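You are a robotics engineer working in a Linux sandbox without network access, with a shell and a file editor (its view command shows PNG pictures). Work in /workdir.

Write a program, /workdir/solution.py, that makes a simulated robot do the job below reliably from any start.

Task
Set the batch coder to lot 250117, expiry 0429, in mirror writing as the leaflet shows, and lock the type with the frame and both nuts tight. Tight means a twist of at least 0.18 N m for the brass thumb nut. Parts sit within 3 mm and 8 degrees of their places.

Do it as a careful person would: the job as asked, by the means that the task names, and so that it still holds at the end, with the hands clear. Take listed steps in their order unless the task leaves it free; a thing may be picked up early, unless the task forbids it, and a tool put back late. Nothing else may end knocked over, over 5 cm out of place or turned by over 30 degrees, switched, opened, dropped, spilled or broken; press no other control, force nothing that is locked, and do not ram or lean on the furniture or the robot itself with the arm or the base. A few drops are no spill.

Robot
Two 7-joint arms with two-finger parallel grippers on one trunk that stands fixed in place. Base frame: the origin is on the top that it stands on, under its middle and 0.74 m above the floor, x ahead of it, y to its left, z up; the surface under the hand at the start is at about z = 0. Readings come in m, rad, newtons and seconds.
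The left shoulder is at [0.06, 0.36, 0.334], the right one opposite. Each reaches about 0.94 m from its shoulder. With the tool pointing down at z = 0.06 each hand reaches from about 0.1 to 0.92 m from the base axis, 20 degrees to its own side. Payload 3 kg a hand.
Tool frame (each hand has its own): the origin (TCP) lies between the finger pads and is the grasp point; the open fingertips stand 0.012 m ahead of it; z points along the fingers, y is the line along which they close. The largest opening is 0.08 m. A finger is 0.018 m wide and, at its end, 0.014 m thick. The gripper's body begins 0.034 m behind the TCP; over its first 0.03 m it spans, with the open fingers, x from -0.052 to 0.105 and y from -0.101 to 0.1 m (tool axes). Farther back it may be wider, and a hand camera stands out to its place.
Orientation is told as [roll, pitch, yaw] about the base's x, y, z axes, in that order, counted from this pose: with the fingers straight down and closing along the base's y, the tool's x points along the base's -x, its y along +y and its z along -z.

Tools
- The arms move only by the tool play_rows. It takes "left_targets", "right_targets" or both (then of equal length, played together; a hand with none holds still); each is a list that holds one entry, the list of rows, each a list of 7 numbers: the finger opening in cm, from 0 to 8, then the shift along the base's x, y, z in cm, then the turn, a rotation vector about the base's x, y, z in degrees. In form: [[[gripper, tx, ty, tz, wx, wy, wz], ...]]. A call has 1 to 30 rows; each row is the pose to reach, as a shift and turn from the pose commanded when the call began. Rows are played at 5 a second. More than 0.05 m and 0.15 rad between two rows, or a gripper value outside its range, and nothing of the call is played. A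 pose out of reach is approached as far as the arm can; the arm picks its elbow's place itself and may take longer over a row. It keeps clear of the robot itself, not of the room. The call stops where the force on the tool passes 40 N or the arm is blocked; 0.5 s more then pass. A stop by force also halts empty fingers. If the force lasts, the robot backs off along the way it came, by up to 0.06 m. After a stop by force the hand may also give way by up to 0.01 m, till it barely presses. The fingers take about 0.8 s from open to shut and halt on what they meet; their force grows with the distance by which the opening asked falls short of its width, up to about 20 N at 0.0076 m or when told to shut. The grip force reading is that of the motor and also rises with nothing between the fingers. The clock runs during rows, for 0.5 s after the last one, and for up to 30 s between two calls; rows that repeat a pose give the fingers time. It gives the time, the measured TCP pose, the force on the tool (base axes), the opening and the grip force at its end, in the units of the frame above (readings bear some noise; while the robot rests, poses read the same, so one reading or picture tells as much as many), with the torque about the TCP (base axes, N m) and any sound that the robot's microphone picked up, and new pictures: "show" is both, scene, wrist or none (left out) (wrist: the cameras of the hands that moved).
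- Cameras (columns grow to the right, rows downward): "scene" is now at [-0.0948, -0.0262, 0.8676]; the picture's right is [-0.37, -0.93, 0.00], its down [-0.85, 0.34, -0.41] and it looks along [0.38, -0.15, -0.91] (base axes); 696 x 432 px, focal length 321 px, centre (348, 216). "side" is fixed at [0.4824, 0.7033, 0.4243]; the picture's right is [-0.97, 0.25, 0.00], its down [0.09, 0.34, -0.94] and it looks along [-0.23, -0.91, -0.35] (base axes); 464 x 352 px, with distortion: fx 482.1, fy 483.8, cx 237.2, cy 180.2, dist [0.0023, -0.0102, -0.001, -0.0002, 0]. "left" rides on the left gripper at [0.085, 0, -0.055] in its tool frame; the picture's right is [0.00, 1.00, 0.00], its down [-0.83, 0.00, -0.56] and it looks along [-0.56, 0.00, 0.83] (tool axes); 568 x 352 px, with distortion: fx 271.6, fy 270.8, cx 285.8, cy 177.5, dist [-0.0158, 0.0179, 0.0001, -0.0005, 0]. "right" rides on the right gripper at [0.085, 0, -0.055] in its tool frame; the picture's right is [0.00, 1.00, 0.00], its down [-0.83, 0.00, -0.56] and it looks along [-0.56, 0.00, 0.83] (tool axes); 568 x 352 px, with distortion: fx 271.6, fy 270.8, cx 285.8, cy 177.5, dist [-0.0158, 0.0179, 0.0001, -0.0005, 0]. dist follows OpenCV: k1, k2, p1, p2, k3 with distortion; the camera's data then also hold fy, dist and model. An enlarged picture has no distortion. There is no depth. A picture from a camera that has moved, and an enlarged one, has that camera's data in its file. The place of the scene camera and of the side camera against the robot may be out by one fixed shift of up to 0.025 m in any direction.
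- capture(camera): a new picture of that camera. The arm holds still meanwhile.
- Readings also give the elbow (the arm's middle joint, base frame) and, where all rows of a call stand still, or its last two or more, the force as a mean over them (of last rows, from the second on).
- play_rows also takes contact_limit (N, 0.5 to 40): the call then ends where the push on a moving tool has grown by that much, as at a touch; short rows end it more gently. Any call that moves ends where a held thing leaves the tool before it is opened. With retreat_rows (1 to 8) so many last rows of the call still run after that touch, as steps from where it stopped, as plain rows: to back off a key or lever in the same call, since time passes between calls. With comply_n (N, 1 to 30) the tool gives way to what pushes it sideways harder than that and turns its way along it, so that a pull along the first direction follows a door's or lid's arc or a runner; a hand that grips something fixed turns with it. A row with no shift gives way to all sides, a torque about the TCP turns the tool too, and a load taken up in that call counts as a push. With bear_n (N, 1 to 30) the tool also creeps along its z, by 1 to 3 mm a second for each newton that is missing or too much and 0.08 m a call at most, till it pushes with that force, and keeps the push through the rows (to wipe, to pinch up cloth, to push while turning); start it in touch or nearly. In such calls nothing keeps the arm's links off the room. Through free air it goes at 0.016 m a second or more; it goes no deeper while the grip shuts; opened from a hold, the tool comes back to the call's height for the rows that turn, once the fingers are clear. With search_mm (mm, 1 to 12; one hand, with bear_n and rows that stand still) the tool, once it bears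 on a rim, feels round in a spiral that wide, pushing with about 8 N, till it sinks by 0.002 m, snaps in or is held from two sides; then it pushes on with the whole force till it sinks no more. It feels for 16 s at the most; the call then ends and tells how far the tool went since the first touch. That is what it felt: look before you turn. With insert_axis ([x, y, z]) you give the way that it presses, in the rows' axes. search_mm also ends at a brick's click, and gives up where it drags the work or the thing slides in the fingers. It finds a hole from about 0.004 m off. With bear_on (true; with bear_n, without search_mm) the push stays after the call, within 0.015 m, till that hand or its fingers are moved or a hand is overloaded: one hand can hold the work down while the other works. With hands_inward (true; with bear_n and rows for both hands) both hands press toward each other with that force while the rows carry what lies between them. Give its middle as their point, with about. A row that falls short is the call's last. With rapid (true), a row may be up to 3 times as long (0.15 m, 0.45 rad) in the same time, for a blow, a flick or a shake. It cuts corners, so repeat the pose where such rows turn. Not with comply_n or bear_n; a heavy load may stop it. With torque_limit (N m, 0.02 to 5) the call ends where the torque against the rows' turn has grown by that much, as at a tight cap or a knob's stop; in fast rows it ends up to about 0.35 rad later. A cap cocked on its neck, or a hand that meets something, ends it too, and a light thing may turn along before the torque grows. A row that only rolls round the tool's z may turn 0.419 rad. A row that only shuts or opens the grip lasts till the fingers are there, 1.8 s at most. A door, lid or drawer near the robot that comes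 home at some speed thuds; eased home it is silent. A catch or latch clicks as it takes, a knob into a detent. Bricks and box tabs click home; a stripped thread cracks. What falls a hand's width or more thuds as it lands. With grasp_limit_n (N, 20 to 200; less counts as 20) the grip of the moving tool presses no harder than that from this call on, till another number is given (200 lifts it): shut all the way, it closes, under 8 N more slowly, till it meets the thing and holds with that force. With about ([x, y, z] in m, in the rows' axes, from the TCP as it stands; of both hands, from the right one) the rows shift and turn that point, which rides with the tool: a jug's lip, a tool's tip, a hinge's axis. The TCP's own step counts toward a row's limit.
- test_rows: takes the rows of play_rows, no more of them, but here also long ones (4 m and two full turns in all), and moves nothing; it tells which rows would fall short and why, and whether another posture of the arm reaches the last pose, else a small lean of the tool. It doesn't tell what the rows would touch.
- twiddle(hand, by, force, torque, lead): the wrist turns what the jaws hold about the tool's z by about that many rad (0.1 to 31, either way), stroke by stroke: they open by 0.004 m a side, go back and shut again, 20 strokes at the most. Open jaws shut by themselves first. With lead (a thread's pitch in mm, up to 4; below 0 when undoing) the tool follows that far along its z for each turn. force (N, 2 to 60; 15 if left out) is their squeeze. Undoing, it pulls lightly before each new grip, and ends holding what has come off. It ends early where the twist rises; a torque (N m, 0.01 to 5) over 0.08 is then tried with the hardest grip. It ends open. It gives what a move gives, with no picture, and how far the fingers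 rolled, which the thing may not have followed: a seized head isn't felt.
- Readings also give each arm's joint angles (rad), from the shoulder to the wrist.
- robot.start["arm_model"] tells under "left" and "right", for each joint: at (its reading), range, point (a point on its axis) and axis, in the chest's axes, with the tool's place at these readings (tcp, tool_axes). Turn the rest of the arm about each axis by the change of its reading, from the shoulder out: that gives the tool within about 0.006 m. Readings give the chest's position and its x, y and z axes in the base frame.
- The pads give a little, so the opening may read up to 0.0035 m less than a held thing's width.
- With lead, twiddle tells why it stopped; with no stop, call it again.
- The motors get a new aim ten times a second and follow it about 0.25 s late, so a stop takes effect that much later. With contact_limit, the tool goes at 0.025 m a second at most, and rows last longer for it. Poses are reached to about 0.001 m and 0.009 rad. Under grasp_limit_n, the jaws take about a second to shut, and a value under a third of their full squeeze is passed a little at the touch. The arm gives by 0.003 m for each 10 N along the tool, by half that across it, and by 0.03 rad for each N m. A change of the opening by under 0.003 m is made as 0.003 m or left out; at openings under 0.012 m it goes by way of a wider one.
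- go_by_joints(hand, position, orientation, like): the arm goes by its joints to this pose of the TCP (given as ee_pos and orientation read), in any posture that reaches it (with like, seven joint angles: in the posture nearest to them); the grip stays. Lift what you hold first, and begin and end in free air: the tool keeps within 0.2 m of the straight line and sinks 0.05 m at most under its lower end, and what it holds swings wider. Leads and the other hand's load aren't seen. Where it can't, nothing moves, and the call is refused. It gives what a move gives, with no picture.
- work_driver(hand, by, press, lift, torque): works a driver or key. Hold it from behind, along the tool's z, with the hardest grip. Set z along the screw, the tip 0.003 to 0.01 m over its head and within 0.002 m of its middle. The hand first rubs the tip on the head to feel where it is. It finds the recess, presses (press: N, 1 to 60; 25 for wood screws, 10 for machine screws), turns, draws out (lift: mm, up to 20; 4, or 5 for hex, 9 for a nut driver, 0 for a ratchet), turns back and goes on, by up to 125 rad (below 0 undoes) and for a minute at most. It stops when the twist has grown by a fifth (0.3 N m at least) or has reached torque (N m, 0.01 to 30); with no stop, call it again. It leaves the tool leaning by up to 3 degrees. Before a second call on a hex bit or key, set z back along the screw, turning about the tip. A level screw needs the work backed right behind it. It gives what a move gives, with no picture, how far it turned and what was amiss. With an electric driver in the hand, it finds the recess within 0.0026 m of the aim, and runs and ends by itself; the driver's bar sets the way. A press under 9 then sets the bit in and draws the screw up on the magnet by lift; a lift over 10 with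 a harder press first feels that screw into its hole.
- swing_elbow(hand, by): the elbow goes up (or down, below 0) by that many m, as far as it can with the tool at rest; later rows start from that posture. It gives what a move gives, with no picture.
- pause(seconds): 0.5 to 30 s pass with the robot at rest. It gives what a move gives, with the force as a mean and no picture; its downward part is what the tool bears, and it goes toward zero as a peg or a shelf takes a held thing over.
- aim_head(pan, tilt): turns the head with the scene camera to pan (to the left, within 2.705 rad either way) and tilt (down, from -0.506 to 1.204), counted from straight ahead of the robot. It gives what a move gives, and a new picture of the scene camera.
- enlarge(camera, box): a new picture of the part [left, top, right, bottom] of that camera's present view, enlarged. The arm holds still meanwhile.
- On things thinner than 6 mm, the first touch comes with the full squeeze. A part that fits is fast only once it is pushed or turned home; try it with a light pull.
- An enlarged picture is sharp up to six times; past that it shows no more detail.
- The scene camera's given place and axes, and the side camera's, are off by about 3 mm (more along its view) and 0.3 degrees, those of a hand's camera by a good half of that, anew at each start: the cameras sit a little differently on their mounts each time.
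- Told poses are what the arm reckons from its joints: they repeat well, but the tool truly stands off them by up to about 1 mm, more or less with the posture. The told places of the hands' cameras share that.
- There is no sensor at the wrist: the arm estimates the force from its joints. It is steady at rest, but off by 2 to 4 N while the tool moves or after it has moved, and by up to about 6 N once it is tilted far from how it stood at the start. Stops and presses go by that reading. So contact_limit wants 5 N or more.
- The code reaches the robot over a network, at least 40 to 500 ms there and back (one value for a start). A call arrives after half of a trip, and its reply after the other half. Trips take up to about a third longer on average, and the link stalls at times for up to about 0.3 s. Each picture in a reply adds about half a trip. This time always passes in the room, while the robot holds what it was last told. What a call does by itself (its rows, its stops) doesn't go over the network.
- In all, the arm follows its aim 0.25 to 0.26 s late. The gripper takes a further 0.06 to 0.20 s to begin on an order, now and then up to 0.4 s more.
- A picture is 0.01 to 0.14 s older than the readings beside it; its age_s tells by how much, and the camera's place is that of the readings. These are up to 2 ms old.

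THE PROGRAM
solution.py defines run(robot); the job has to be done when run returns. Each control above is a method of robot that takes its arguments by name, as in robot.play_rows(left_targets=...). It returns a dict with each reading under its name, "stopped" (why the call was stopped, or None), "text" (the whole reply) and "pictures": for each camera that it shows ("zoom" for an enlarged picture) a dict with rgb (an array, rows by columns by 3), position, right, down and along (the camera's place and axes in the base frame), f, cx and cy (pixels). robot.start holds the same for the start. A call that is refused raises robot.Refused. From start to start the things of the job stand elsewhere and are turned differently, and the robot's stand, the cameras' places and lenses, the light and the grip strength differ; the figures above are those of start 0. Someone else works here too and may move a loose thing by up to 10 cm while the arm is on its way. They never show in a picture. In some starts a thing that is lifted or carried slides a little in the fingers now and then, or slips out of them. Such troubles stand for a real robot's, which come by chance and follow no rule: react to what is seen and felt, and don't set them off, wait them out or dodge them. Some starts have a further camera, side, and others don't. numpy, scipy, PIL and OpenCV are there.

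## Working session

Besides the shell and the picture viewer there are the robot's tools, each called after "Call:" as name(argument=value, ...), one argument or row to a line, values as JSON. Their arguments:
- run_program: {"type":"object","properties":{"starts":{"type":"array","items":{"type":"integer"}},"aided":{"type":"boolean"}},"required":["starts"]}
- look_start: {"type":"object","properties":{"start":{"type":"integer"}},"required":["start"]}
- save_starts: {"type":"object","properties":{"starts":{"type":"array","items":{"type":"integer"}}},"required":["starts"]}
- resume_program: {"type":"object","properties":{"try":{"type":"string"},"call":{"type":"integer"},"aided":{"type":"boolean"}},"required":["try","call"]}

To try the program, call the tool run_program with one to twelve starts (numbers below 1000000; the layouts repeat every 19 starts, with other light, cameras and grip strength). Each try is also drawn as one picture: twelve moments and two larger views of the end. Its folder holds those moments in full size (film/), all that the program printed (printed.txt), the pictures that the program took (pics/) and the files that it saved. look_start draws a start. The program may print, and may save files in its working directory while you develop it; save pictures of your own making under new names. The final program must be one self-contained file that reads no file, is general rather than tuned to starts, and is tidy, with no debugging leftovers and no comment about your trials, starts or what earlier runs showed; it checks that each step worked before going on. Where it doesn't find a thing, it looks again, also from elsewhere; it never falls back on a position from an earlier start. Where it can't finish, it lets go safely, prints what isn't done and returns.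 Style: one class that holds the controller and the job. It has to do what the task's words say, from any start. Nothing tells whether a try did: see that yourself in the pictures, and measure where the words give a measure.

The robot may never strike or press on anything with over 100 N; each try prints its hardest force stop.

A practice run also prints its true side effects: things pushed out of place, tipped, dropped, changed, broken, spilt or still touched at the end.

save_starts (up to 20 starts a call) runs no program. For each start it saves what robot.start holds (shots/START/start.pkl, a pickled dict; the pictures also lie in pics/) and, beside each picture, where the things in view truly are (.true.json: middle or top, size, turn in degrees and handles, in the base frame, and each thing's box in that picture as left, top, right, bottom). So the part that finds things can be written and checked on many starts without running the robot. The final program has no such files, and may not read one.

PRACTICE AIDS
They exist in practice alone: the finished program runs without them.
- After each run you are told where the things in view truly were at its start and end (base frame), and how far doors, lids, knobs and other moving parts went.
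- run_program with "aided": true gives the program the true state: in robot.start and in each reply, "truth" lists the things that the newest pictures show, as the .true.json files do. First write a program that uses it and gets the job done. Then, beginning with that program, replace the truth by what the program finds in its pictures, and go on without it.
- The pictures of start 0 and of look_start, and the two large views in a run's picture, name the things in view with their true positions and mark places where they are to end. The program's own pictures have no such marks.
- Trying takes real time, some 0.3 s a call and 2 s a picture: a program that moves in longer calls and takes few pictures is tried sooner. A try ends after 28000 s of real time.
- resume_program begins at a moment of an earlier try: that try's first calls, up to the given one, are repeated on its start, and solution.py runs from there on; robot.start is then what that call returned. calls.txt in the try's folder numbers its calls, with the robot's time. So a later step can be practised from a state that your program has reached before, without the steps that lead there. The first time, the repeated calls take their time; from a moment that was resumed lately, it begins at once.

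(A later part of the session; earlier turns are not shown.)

View /workdir/v/a.png

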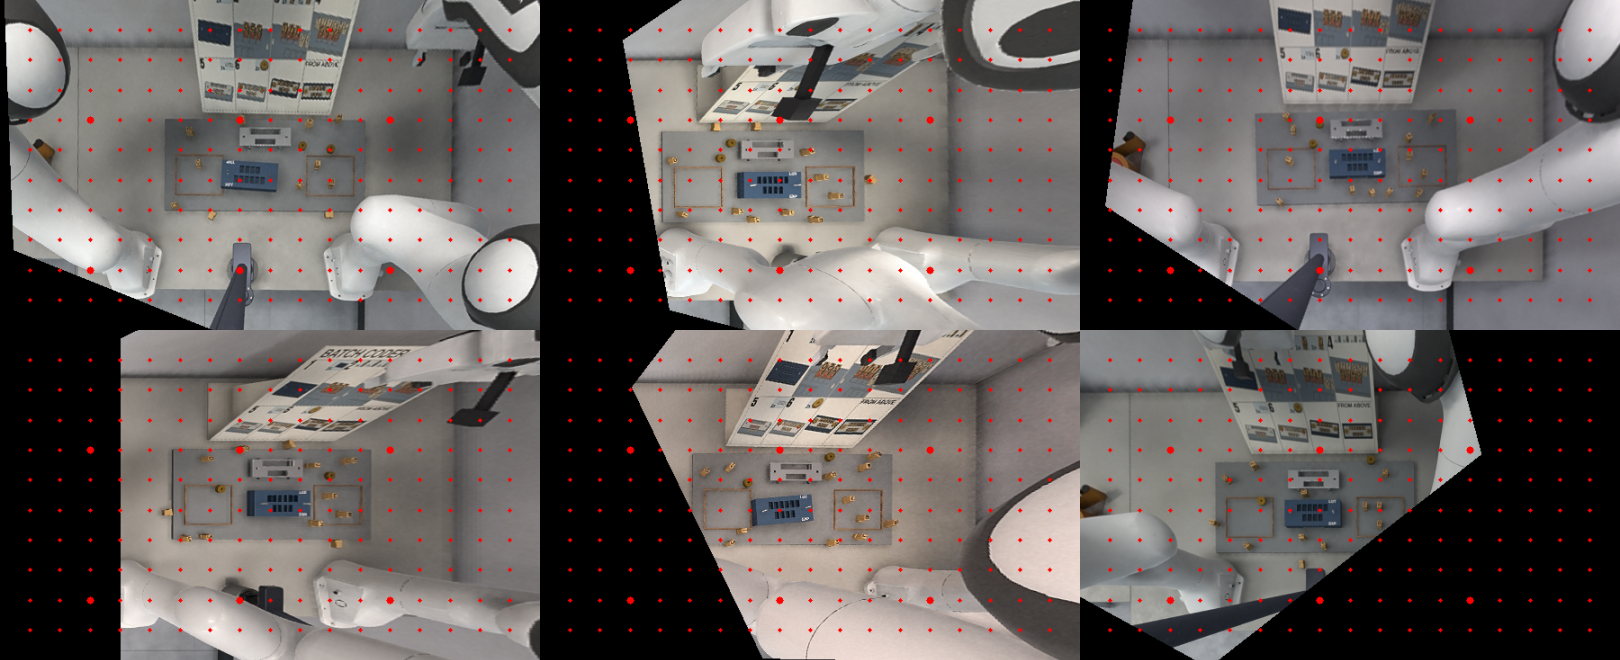

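```bash
cd /workdir; ls; ls runs src; cat src/a_geometry.py src/b_shapes.py src/c_fit.py
```

```text
__pycache__
dev.py
devlib.py
geo.py
mont.py
pics
runs
shots
showlog.py
solution.py
src
start0
state.pkl
v
runs:
002_start0
003_start3
004_start14
004_start4
005_start1
006_start14
007_start14

src:
a_geometry.py
b_shapes.py
c_fit.py
"""Sets the batch coder to lot 250117, expiry 0429, and locks the type with the frame and both nuts.

Lengths are in mm and angles in degrees, except where the robot is spoken to. A pose is a 4 x 4 matrix.
"""
import itertools
from types import SimpleNamespace as Record

import cv2
import numpy as np
from scipy.spatial.transform import Rotation

LOT, EXPIRY = "250117", "0429"
TIGHT = 0.18  # N m

# ---------------------------------------------------------------- poses and boxes

X, Y, Z = np.eye(3)
FINGERS_DOWN = np.diag([-1.0, 1.0, -1.0, 1.0])


def at(x=0.0, y=0.0, z=0.0):
    pose = np.eye(4)
    pose[:3, 3] = x, y, z
    return pose


def turn(axis, degrees=1.0):
    pose = np.eye(4)
    pose[:3, :3] = Rotation.from_rotvec(np.multiply(axis, degrees), degrees=True).as_matrix()
    return pose


def inverse(pose):
    return np.linalg.inv(pose)


def place(pose):
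    return pose[:3, 3]


def carry(pose, points):
    return np.asarray(points, float) @ pose[:3, :3].T + pose[:3, 3]


def turn_between(a, b):
    """The rotation vector, in the base's axes, that takes pose a to pose b."""
    return Rotation.from_matrix(b[:3, :3] @ a[:3, :3].T).as_rotvec(degrees=True)


def heading(vector):
    return np.degrees(np.arctan2(vector[1], vector[0]))


def wrap(degrees):
    return (degrees + 180.0) % 360.0 - 180.0


def lean(pose):
    """The angle between a pose's z and the vertical."""
    return np.degrees(np.arccos(np.clip(pose[2, 2], -1, 1)))


def level(pose):
    return at(*place(pose)) @ turn(Z, heading(pose[:3, 0]))


def length(vectors):
    return np.linalg.norm(vectors, axis=-1)


def unit(vectors):
    return vectors / (length(vectors)[..., None] + 1e-12)


def hand_pose(point, yaw=0.0, pitch=0.0):
    """Fingers down; the camera looks toward the heading yaw, and pitch raises it."""
    return at(*point) @ turn(Z, yaw) @ turn(Y, pitch) @ FINGERS_DOWN


def box(xs, ys, zs, pose=np.eye(4)):
    """A box is its middle's pose and its half sides."""
    spans = np.array([xs, ys, zs], float)
    return pose @ at(*spans.mean(1)), np.abs(spans[:, 1] - spans[:, 0]) / 2


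def posed(pose, boxes, grow=0.0):
    return [(pose @ middle, half + grow) for middle, half in boxes]


def corners(solid):
    middle, half = solid
    return carry(middle, np.array(list(itertools.product((-1, 1), repeat=3))) * half)


def hidden(eye, points, boxes, reach=1.0):
    """Which lines from the eye to the points (reach times as long) pass through one of the boxes."""
    result = np.zeros(len(points), bool)
    for middle, half in boxes:
        origin = (eye - place(middle)) @ middle[:3, :3]
        way = (points - eye) @ middle[:3, :3] + 1e-9
        near, far = (-half - origin) / way, (half - origin) / way
        enter, leave = np.minimum(near, far).max(1), np.maximum(near, far).min(1)
        result |= (enter < leave) & (enter < reach) & (leave > 0)
    return result


def clearance(first, second):
    """The least gap between two lists of boxes, by their separating axes; below 0 where they overlap."""
    if not first or not second:
        return np.inf
    (pose_a, half_a), (pose_b, half_b) = (map(np.array, zip(*boxes)) for boxes in (first, second))
    offset = pose_b[None, :, :3, 3] - pose_a[:, None, :3, 3]
    rough = length(offset) - length(half_a)[:, None] - length(half_b)[None]
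    i, j = np.nonzero(rough < 30)
    if not len(i):
        return rough.min()
    axes_a, axes_b = pose_a[i, :3, :3].swapaxes(1, 2), pose_b[j, :3, :3].swapaxes(1, 2)
    crossed = unit(np.cross(axes_a[:, :, None], axes_b[:, None]).reshape(-1, 9, 3))
    axes = np.concatenate([axes_a, axes_b, crossed], 1)
    gaps = np.abs(np.einsum("nkc,nc->nk", axes, offset[i, j]))
    for sides, half in ((axes_a, half_a[i]), (axes_b, half_b[j])):
        gaps -= np.einsum("nks,ns->nk", np.abs(np.einsum("nkc,nsc->nks", axes, sides)), half)
    gaps[length(axes) < 0.99] = -np.inf
    return min(gaps.max(1).min(), 30.0)


# ---------------------------------------------------------------- the hand and the parts

TIP = 12.0  # how far the fingertips stand ahead of the tool's origin
PALM = [box((-20, 20), (-102, 102), (-34, -52)), box((-32, 32), (-102, 102), (-52, -100)),
        box((-28, -53), (-32, 32), (-42, -84)), box((-14, 14), (-15, 15), (-15, 15), at(90, 0, -62) @ turn(Y, -34)),
        box((30, 85), (-8, 8), (-60, -95)), box((-60, 60), (-60, 60), (-100, -260))]


def fingers(opening):
    boxes = []
    for side in (-1, 1):
        def across(inner, outer):
            return side * (opening / 2 + inner), side * (opening / 2 + outer)
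        boxes += [box((-9, 9), across(0, 14), (-6, TIP - 3)), box((-6.5, 6.5), across(0, 14), (TIP - 3, TIP)),
                  box((-10, 10), across(9, 20), (-6, -15)), box((-11, 11), across(9, 26), (-15, -34))]
    return boxes


WARM, COOL, BLUE, LIGHT = np.array([[1, 0, -1], [-1, 0, 1], [0, 0.3, 0.7], [0.33, 0.33, 0.33]], np.float32)


def edge_points(start, end, first_face, second_face, colour, spacing):
    """Rows of [point, direction, the normals of the two faces that meet there, the colour that falls off there]."""
    start, end = np.array(start, float), np.array(end, float)
    count = max(3, int(length(end - start) / spacing))
    margin = min(0.2, 1.2 / length(end - start))
    return [[start + share * (end - start), unit(end - start), first_face, second_face, colour]
            for share in np.linspace(margin, 1 - margin, count)]


def box_edges(solid, rounding, colour, spacing=1.2):
    middle, half = solid
    half, rows = half - rounding, []
    for along, first, second in ((X, Y, Z), (Y, Z, X), (Z, X, Y)):
        for a, b in itertools.product((-1, 1), repeat=2):
            centre = place(middle) + (a * first + b * second) * half
            rows += edge_points(centre - along * half, centre + along * half, a * first, b * second, colour, spacing)
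    return rows


def rim_edges(x, y, wide, deep, colour, hole=False, spacing=2.0):
    """The edges of a rectangular top face at z = 0, or of a hole in it."""
    rows, half = [], np.array([wide, deep, 0]) / 2
    for out, along in ((X, Y), (-X, Y), (Y, X), (-Y, X)):
        centre = np.array([x, y, 0]) + out * half
        rows += edge_points(centre - along * half, centre + along * half, Z, -out if hole else out, colour, spacing)
    return rows


def circle_edges(radius, z, face, colour, hole=False):
    rows = []
    for angle in np.linspace(0, 2 * np.pi, int(radius * 5), endpoint=False):
        out = np.array([np.cos(angle), np.sin(angle), 0])
        rows.append([out * radius + z * Z, np.cross(Z, out), face, -out if hole else out, colour])
    return rows


def shape(boxes, outline=(), rims=(), rounding=0.0):
    """Outline edges count where they bound the part in a picture; rims count wherever their top face shows."""
    edges = np.array([*outline, *rims], float)
    return Record(boxes=boxes, edges=edges, is_rim=np.arange(len(edges)) >= len(outline), rounding=rounding)


# A type: origin under its foot, y toward the top of its figure.
TYPE_WIDE, FOOT_LONG, FOOT_HIGH, BODY_LONG, TYPE_HIGH = 13.0, 22.0, 8.5, 17.2, 25.0
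TYPE_BOXES = [box((-TYPE_WIDE / 2, TYPE_WIDE / 2), (-FOOT_LONG / 2, FOOT_LONG / 2), (0, FOOT_HIGH)),
              box((-TYPE_WIDE / 2, TYPE_WIDE / 2), (-BODY_LONG / 2, BODY_LONG / 2), (FOOT_HIGH - 2, TYPE_HIGH))]
TYPE = shape(TYPE_BOXES, outline=[row for solid in TYPE_BOXES for row in box_edges(solid, 0.8, WARM)], rounding=0.8)

# The holder: origin in the middle of its top, y toward the lot row. Mirror writing runs from +x to -x.
HOLDER_HIGH, POCKET_DEEP, POCKET_PITCH, ROW_Y, STUD_X, STUD_HIGH = 24.0, 8.0, 17.0, 16.0, 69.0, 17.5
POCKETS = [Record(figure=figure, pose=at(((len(text) - 1) / 2 - k) * POCKET_PITCH, y, -POCKET_DEEP))
           for text, y in ((LOT, ROW_Y), (EXPIRY, -ROW_Y)) for k, figure in enumerate(text)]
STUDS = [box((x - 3, x + 3), (-3, 3), (0, STUD_HIGH)) for x in (-STUD_X, STUD_X)]
HOLDER = shape([box((-90, 90), (-42, 42), (-HOLDER_HIGH, 0))] + STUDS,
               rims=rim_edges(0, 0, 180, 84, COOL) + [row for pocket in POCKETS for row in rim_edges(
                   *place(pocket.pose)[:2], 13.8, 22.8, BLUE, hole=True, spacing=1.5)])

# The frame: origin in the middle of its top, y toward the long window.
FRAME_WIDE, FRAME_THICK = 58.0, 5.0
FRAME_HOLES = [(0, ROW_Y, 100, 18.2), (0, -ROW_Y, 66, 18.2), (STUD_X, 0, 6.9, 6.9), (-STUD_X, 0, 6.9, 6.9)]
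FRAME = shape([box((-83, 83), (-FRAME_WIDE / 2, FRAME_WIDE / 2), (-FRAME_THICK, 0))],
              rims=rim_edges(0, 0, 166, FRAME_WIDE, LIGHT) + [
                  row for hole in FRAME_HOLES for row in rim_edges(*hole, LIGHT, hole=True)])

# A nut: origin in the middle of its top.
NUT_RADIUS, NUT_HIGH = 12.9, 11.0
NUT = shape([box((-11, 11), (-11, 11), (-NUT_HIGH, 0), turn(Z, yaw)) for yaw in (0, 45)],
            outline=circle_edges(NUT_RADIUS, 0, Z, WARM) + circle_edges(NUT_RADIUS, -NUT_HIGH, -Z, WARM),
            rims=circle_edges(3.1, 0, Z, LIGHT, hole=True))


# ---------------------------------------------------------------- pictures and fitting

def project(view, points):
    local = carry(inverse(view.pose), points)
    return local[..., :2] / np.maximum(local[..., 2:], 1.0) * view.focal + view.centre


def sight(view, pixels):
    """The directions in which a view's pixels look."""
    plane = (np.asarray(pixels, float) - view.centre) / view.focal
    return np.concatenate([plane, np.ones_like(plane[..., :1])], -1) @ view.pose[:3, :3].T


def on_level(view, pixels, height):
    ways = sight(view, pixels)
    return place(view.pose) + ways * (height - view.pose[2, 3]) / np.minimum(ways[..., 2:], -1e-3)


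def in_picture(view, pixels, margin=2):
    size = np.array(view.rgb.shape[1::-1])
    return ((pixels > margin) & (pixels < size - 1 - margin)).all(-1)


def sample(image, pixels):
    pixels = pixels.astype(np.float32)
    return cv2.remap(image, pixels[..., 0], pixels[..., 1], cv2.INTER_LINEAR, borderMode=cv2.BORDER_REPLICATE)


def visible_edges(view, part, pose, blockers):
    """The edge points that a view should show, the way across each, and the colour that falls off that way."""
    eye = carry(inverse(pose), place(view.pose))
    point, along, first, second, colour = part.edges.swapaxes(0, 1)
    to_eye = eye - point
    faces = (to_eye * first).sum(1) > 0, (to_eye * second).sum(1) > 0
    across = unit(np.cross(along, to_eye))
    outward = np.where(part.is_rim[:, None], second, first + second)
    across *= np.sign((across * outward).sum(1))[:, None]
    point = point + across * part.rounding
    shown = np.where(part.is_rim, faces[0], faces[0] != faces[1])
    if part.rounding:
        shown &= ~hidden(eye, point + across * (0.45 * part.rounding + 0.3), part.boxes, reach=9)
    point, across = carry(pose, point), across @ pose[:3, :3].T
    shown &= in_picture(view, project(view, point), 4)
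    shown[shown] = ~hidden(place(view.pose), point[shown], [*view.blockers, *blockers])
    return point[shown], across[shown], colour[shown]


def find_edges(view, point, across, colour, reach):
    """How far off each edge point the picture's edge lies, how clear it is, and the size of a pixel there."""
    pixel = carry(inverse(view.pose), point)[:, 2] / view.focal[0]
    step = np.maximum(reach / 10, 0.35 * pixel)
    offsets = np.arange(-12, 13) * step[:, None]
    profile = sample(view.smooth, project(view, point[:, None] + offsets[..., None] * across[:, None]))
    profile = np.einsum("nkc,nc->nk", profile, colour)
    fall = profile[:, :-4] + profile[:, 1:-3] - profile[:, 3:-1] - profile[:, 4:]
    best = (fall * (1 - 0.5 * np.linspace(-1, 1, 21) ** 2))[:, 1:-1].argmax(1) + 1
    before, peak, after = (fall[np.arange(len(best)), best + k] for k in (-1, 0, 1))
    between = np.clip(0.5 * (after - before) / np.maximum(2 * peak - before - after, 1e-3), -1, 1)
    return (best - 10 + between) * step, np.clip((peak - 3) / 14, 0, 1), pixel


def fit(views, part, guess, spread, reaches=(2.5, 1.5, 0.8, 0.5, 0.4), blockers=()):
    """Move a part till its edges lie on those in the views.

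    spread tells how far the guess may be off along and about the part's own axes.
    Gives the pose and the share of its edges that were found.
    """
    pose, spread, share = guess, np.array(spread, float), 0.0
    for reach in reaches:
        found = []
        for view in views:
            point, across, colour = visible_edges(view, part, pose, blockers)
            if len(point):
                lever = np.radians(np.cross(point - place(pose), across))
                rates = np.hstack([across @ pose[:3, :3], lever @ pose[:3, :3]])
                found.append((rates, *find_edges(view, point, across, colour, reach)))
        if sum(len(item[0]) for item in found) < 12:
            return guess, 0.0
        rates, offsets, clarity, pixel = (np.concatenate(column) for column in zip(*found))
        gone = inverse(guess) @ pose
        gone = np.r_[place(gone), turn_between(np.eye(4), gone)]
        change, scale = np.zeros(6), np.maximum(0.7 * pixel, reach / 5)
        for widen in (4, 2, 1, 1, 1):
            weights = clarity / (1 + ((offsets - rates @ change) / (scale * widen)) ** 2) ** 2 / (1.5 * scale) ** 2
            change = np.linalg.solve(rates.T @ (rates * weights[:, None]) + np.diag(spread ** -2),
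                                     rates.T @ (weights * offsets) - gone / spread ** 2)
        pose = pose @ at(*change[:3]) @ turn(change[3:])
        share = np.mean((clarity > 0.2) & (np.abs(offsets - rates @ change) < np.maximum(1.2 * pixel, 0.2)))
    return pose, share
```

```bash
cd /workdir; cat devlib.py; cat solution.py; cat mont.py; cat /tmp/lst.py
```

```text
import sys, pickle, json
_src=''.join(open('/workdir/src/'+f).read() for f in ('a_geometry.py','b_shapes.py','c_fit.py'))
exec(compile(_src,'lib','exec'))
np.set_printoptions(precision=2,suppress=True,linewidth=170)
def mkview(p,corr=np.eye(4),blockers=()):
    T=np.eye(4); T[:3,:3]=Rotation.from_matrix(np.array([p['right'],p['down'],p['along']]).T).as_matrix(); T[:3,3]=np.array(p['position'])*1000
    return Record(rgb=p['rgb'],smooth=cv2.GaussianBlur(p['rgb'].astype(np.float32),(0,0),0.7),pose=T@corr,told=T,focal=np.array([p['f'],p.get('fy',p['f'])]),centre=np.array([p['cx'],p['cy']])-0.5,blockers=list(blockers))
def six(T): return np.r_[place(T),turn_between(np.eye(4),T)]
def draw(view,items,blockers=(),scale=1):
    im=cv2.resize(np.ascontiguousarray(view.rgb[:,:,::-1]),None,fx=scale,fy=scale,interpolation=cv2.INTER_CUBIC)
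    for part,pose in items:
        pt,_,_=visible_edges(view,part,pose,blockers)
        for u in project(view,pt): cv2.circle(im,tuple(int(round(x*16)) for x in (u+.5)*scale-.5),12,(0,0,255) if part is not TYPE else (0,255,0),-1,cv2.LINE_AA,4)
    return np.ascontiguousarray(im[::-1,::-1])
class D:
    def __init__(s,robot):
        s.r=robot; s.st=robot.start; s.g={'left':80,'right':80}; s.out=open('log.txt','w',buffering=1); s.n=0; s.corr={'left':np.eye(4),'right':np.eye(4)}; s.views=[]
        s.mount=at(85,0,-55)@np.array([[0,-.8271,-.5621,0],[1,0,0,0],[0,-.5621,.8271,0],[0,0,0,1]])
    def p(s,*a): print(*a,file=s.out)
    def pose(s,h):
        T=at(*np.array(s.st[h+'_ee_pos'])*1000); T[:3,:3]=Rotation.from_euler('xyz',s.st[h+'_orientation']).as_matrix()@FINGERS_DOWN[:3,:3]; return T
    def brief(s,h,tag=''):
        st=s.st
        extra=[l for l in st['text'].split('\n') if not any(l.startswith(k) for k in ('t:','left_','right_','chest','head','left joints','right joints'))]
        s.p(tag,st['t'],h,np.array(st[h+'_ee_pos'])*1000,np.degrees(st[h+'_orientation']),'F',st[h+'_ft_force'],'T',st[h+'_ft_torque'],'w',st[h+'_width'],st[h+'_grasp_force'],st['stopped'] or '',extra or '')
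    def rel(s,h,d=(0,0,0),w=(0,0,0),g=None,step=40,hold=0,wstep=8,tag='rel',**kw):
        if g is not None: s.g[h]=g
        n=int(max(1,np.ceil(max(length(np.array(d))/step,length(np.array(w))/wstep))))
        rows=[[float(s.g[h]/10),*[float(x/10*k/n) for x in d],*[float(x*k/n) for x in w]] for k in range(1,n+1)]; rows+=[rows[-1]]*hold
        s.st=s.r.play_rows(**{h+'_targets':[rows]},**kw)
        s.brief(h,tag); return s.st
    def move(s,h,T,**kw):
        P=s.pose(h); return s.rel(h,place(T)-place(P),turn_between(P,T),tag='move',**kw)
    def keep(s,v,h):
        v.hand=s.pose(h); v.width=s.st[h+'_width']*1000; s.views.append(Record(**{k:x for k,x in vars(v).items() if k!='smooth'})); return v
    def cap(s,h):
        return s.keep(mkview(s.r.capture(camera=h)['pictures'][h],s.corr[h],posed(s.pose(h),fingers(s.st[h+'_width']*1000),1.0)),h)
    def zoom(s,h,pts):
        v=Record(pose=s.pose(h)@s.mount@s.corr[h],focal=np.array([271.6,270.8]),centre=np.array([285.8,177.5]))
        uv=project(v,np.atleast_2d(pts)); c=(uv.min(0)+uv.max(0))/2; hw=min(284,max(47,(np.ptp(uv[:,0])/2+4),(np.ptp(uv[:,1])/2+4)*568/352)); half=np.array([hw,hw*352/568])
        c=np.clip(c,half,[568,352]-half); res=s.r.enlarge(camera=h,box=[int(round(x)) for x in np.r_[c-half,c+half]]); s.truth=res.get('truth')
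        return s.keep(mkview(res['pictures']['zoom'],s.corr[h],posed(s.pose(h),fingers(s.st[h+'_width']*1000),1.0)),h)
    def show(s,v,items,blockers=()):
        s.n+=1; cv2.imwrite(f'd{s.n:03d}.png',draw(v,items,blockers)); return s.n
    def save(s): pickle.dump(s.views,open('views.pkl','wb'))
def truth_pose(t,z): return at(t['centre'][0]*1000,t['centre'][1]*1000,z)@turn(Z,t['yaw'])
import sys; sys.path.insert(0,'/workdir')
from devlib import *
def run(robot):
    d=D(robot); T=robot.start['truth']
    get=lambda n:[t for t in T if n in t['name']]
    H=truth_pose(get('holder')[0],32)
    d.move('right',hand_pose((400,-450,300))); h='left'
    d.move(h,hand_pose((400,200,250)))
    obs=[]
    for yaw in (90,0,-90):
        P=hand_pose(place(H)+[0,0,100],yaw)@at(10,0,0); d.move(h,P)
        for i in range(3): d.st=robot.pause(seconds=0.5); d.brief(h,'  pause')
        v=d.zoom(h,carry(H,[[-90,-42,0],[90,42,0],[90,-42,0],[-90,42,0]])); d.p('mount',six(inverse(d.mount)@inverse(d.pose(h))@v.told))
        Hf,q=fit([v],HOLDER,H,[5,5,5,2,2,2],reaches=(5,4,3,2,1,.6,.4),blockers=posed(H,STUDS,1)); obs.append((v.pose,inverse(v.pose)@Hf))
    from scipy.optimize import least_squares
    mk=lambda x:at(*x[:3])@turn(x[3:6])
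    def res(x):
        Hh=H@at(x[6],x[7],0)@turn(Z,x[8]); return np.concatenate([six(inverse(Hh)@c@mk(x)@o)/[.3,.3,.3,.15,.15,.1] for c,o in obs]+[x[:6]/[2,2,2,.2,.2,.2]])
    r=least_squares(res,np.zeros(9)); d.p('calib',r.x); d.corr[h]=mk(r.x); H=H@at(r.x[6],r.x[7],0)@turn(Z,r.x[8])
    setb=[]
    for t,k,off in zip([get('zero')[0],get('one')[0],get('two')[0],get('zero')[1],get('nine')[0]],[0,1,7,6,5],[(1,0),(0,1),(-1,-1),(0.5,0.5),(1.5,0)]):
        P=truth_pose(t,8); yaw=wrap(t['yaw']); flip=0 if abs(yaw)<90 else 180
        G=hand_pose((0,0,TYPE_HIGH-8+TIP),flip)
        d.move(h,at(0,0,50)@d.pose(h)); d.move(h,at(0,0,60)@P@G,g=36)
        v=d.zoom(h,corners(posed(P,TYPE_BOXES,6)[1])); Pf,q=fit([v],TYPE,P,[3,3,3,1,1,5]); d.p('type',six(inverse(P)@Pf),q)
        P=level(Pf); P[2,3]=8
        d.move(h,at(0,0,12)@P@G); d.move(h,P@G,contact_limit=8); d.rel(h,g=0,grasp_limit_n=50)
        d.rel(h,(0,0,50)); held=inverse(G)
        d.move(h,at(0,0,45)@H@POCKETS[k].pose@inverse(held))
        d.move(h,at(0,0,13)@H@POCKETS[k].pose@inverse(held),step=10)
        def look():
            nonlocal H,held
            P=d.pose(h)@held
            v=d.zoom(h,np.vstack([corners(posed(P,TYPE_BOXES,2)[1]),carry(H@POCKETS[k].pose,[[25,20,8],[-25,-20,8],[25,-20,8],[-25,20,8]])]))
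            Pf,q=fit([v],TYPE,P,[2,1,2,.5,2,.5],blockers=setb+[posed(H,HOLDER.boxes)[0]]); Hf,q2=fit([v],HOLDER,H,[2,2,2,.5,.5,1],blockers=setb+posed(Pf,TYPE_BOXES,1)+posed(H,STUDS,1))
            e=six(inverse(Hf@POCKETS[k].pose)@Pf); d.p('  look err',e,'held',six(inverse(P)@Pf),'H',six(inverse(H)@Hf),round(q,2),round(q2,2),d.show(v,[(TYPE,Pf),(HOLDER,Hf)],setb))
            H=Hf; held=inverse(d.pose(h))@Pf; return e
        look(); d.move(h,H@POCKETS[k].pose@at(*off,9.5)@inverse(held)); look()
        d.rel(h,bear_n=8,search_mm=3,hold=2); look()
        d.rel(h,g=d.st[h+'_width']*1000+3.5)
        d.rel(h,(0,0,20),step=5)
        setb+=posed(H@POCKETS[k].pose,TYPE_BOXES,1)
    F=truth_pose(get('frame')[0],21)
    d.move(h,at(0,0,50)@d.pose(h),g=80)
    G=hand_pose((0,0,TIP-5.5),0); d.move(h,at(0,0,70)@F@G)
    v=d.cap(h); Ff,q=fit([v],FRAME,F,[3,3,1,.5,.5,2]); d.p('frame',six(inverse(F)@Ff),q,d.show(v,[(FRAME,Ff)])); F=level(Ff); F[2,3]=21
    d.move(h,at(0,0,12)@F@G); d.move(h,F@G,contact_limit=8); d.rel(h,g=0,grasp_limit_n=50); d.rel(h,(0,0,60)); held=inverse(G)
    d.move(h,H@at(0,0,30)@inverse(held))
    def look():
        nonlocal H,held
        P=d.pose(h)@held; v=d.zoom(h,carry(P,[[83,29,0],[83,-29,0],[-83,29,0],[-83,-29,0]]))
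        Pf,q=fit([v],FRAME,P,[2,1,2,1,2,1],blockers=setb); Hf,q2=fit([v],HOLDER,H,[1,1,1,.3,.3,.5],blockers=setb+posed(Pf,FRAME.boxes,1)+posed(H,STUDS,1))
        e=six(inverse(Hf)@Pf); d.p('  look err',e,'held',six(inverse(P)@Pf),'H',six(inverse(H)@Hf),round(q,2),round(q2,2),d.show(v,[(FRAME,Pf),(HOLDER,Hf)],setb))
        H=Hf; held=inverse(d.pose(h))@Pf; return e
    look(); d.move(h,H@at(0,0,25)@inverse(held)); look()
    d.rel(h,bear_n=8,search_mm=3,hold=2); look()
    d.rel(h,g=70); look(); d.rel(h,(0,0,60)); d.show(d.cap(h),[])
    N=truth_pose(get('nut')[0],19); G=hand_pose((0,0,TIP-7),0); N=at(*place(N))@turn(Z,-90)
    d.move(h,at(0,0,60)@N@G,g=40); v=d.zoom(h,corners(posed(N,NUT.boxes,8)[0])); Nf,q=fit([v],NUT,N,[3,3,2,1,1,.1]); d.p('nut',six(inverse(N)@Nf),q,d.show(v,[(NUT,Nf)]))
    N=level(Nf); N[2,3]=19; d.move(h,at(0,0,12)@N@G); d.move(h,N@G,contact_limit=8); d.rel(h,g=0,grasp_limit_n=30); d.rel(h,(0,0,70)); held=inverse(G)
    d.move(h,H@at(-69,0,45)@inverse(held))
    def look():
        nonlocal H,held
        P=d.pose(h)@held; v=d.zoom(h,carry(P,[[25,30,0],[25,-30,0],[-25,30,-30],[-25,-30,-30]]))
        Pf,q=fit([v],NUT,P,[2,1,2,1,2,.1]); Ff,q2=fit([v],FRAME,H@at(0,0,5.5),[1,1,1,.3,.3,.5],blockers=setb+posed(Pf,NUT.boxes,3)+posed(H,STUDS,1))
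        e=six(inverse(H@at(-69,0,0))@Pf); d.p('  look err',e,'held',six(inverse(P)@Pf),'F',six(inverse(H)@Ff),round(q,2),round(q2,2),d.show(v,[(NUT,Pf),(FRAME,Ff)],setb))
        held=inverse(d.pose(h))@Pf; return e
    look(); d.move(h,H@at(-69,0,31)@inverse(held)); look()
    d.rel(h,(0,0,-6),step=2,contact_limit=6); look()
    pickle.dump((H,held,d.corr,setb),open('/workdir/state.pkl','wb'))
    for i in range(3):
        d.rel(h,w=(0,0,-40),wstep=20,bear_n=5); look()
    d.save()
import sys, cv2, numpy as np
def mont(files,out,cols=2,rot=False,scale=1.0):
    ims=[cv2.imread(f) if isinstance(f,str) else f for f in files]
    if rot: ims=[i[::-1,::-1] for i in ims]
    ims=[cv2.resize(np.ascontiguousarray(i),None,fx=scale,fy=scale,interpolation=cv2.INTER_CUBIC if scale>1 else cv2.INTER_AREA) for i in ims]
    H=max(i.shape[0] for i in ims); W=max(i.shape[1] for i in ims)
    rows=(len(ims)+cols-1)//cols
    o=np.zeros((rows*H,cols*W,3),np.uint8)
    for k,i in enumerate(ims):
        o[k//cols*H:k//cols*H+i.shape[0],k%cols*W:k%cols*W+i.shape[1]]=i
        if isinstance(files[k],str): cv2.putText(o,files[k].split('/')[-1][:-4],(k%cols*W+3,k//cols*H+14),0,0.5,(0,255,255),1)
    cv2.imwrite(out,o)
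if __name__=='__main__':
    a=sys.argv[1:]
    mont(a[4:],a[0],int(a[1]),a[2]=='r',float(a[3]))
import json,glob,pickle
for s in range(19):
    st=pickle.load(open(f'shots/{s}/start.pkl','rb'))
    print('=== ',s, list(st['pictures']), st['left_ee_pos'], st['right_ee_pos'], st.get('chest position'), st.get('head pan, tilt'), st['pictures']['left']['f'],st['pictures']['left']['rgb'].shape,st['pictures']['scene']['f'])
    seen={}
    for f in sorted(glob.glob(f'shots/{s}/pics/*.true.json')):
        for t in json.load(open(f))['things']:
            seen[(t['name'],tuple(t['centre']))]=t
    for k,t in sorted(seen.items()):
        print('  ',t['name'],t['centre'],t['yaw'],t['tilt'], t['size'] if 'type' not in t['name'] or 'holder' in t['name'] else '', {a:b for a,b in t.items() if a not in('name','centre','yaw','tilt','size','box','foot_top_z')} or '')
```

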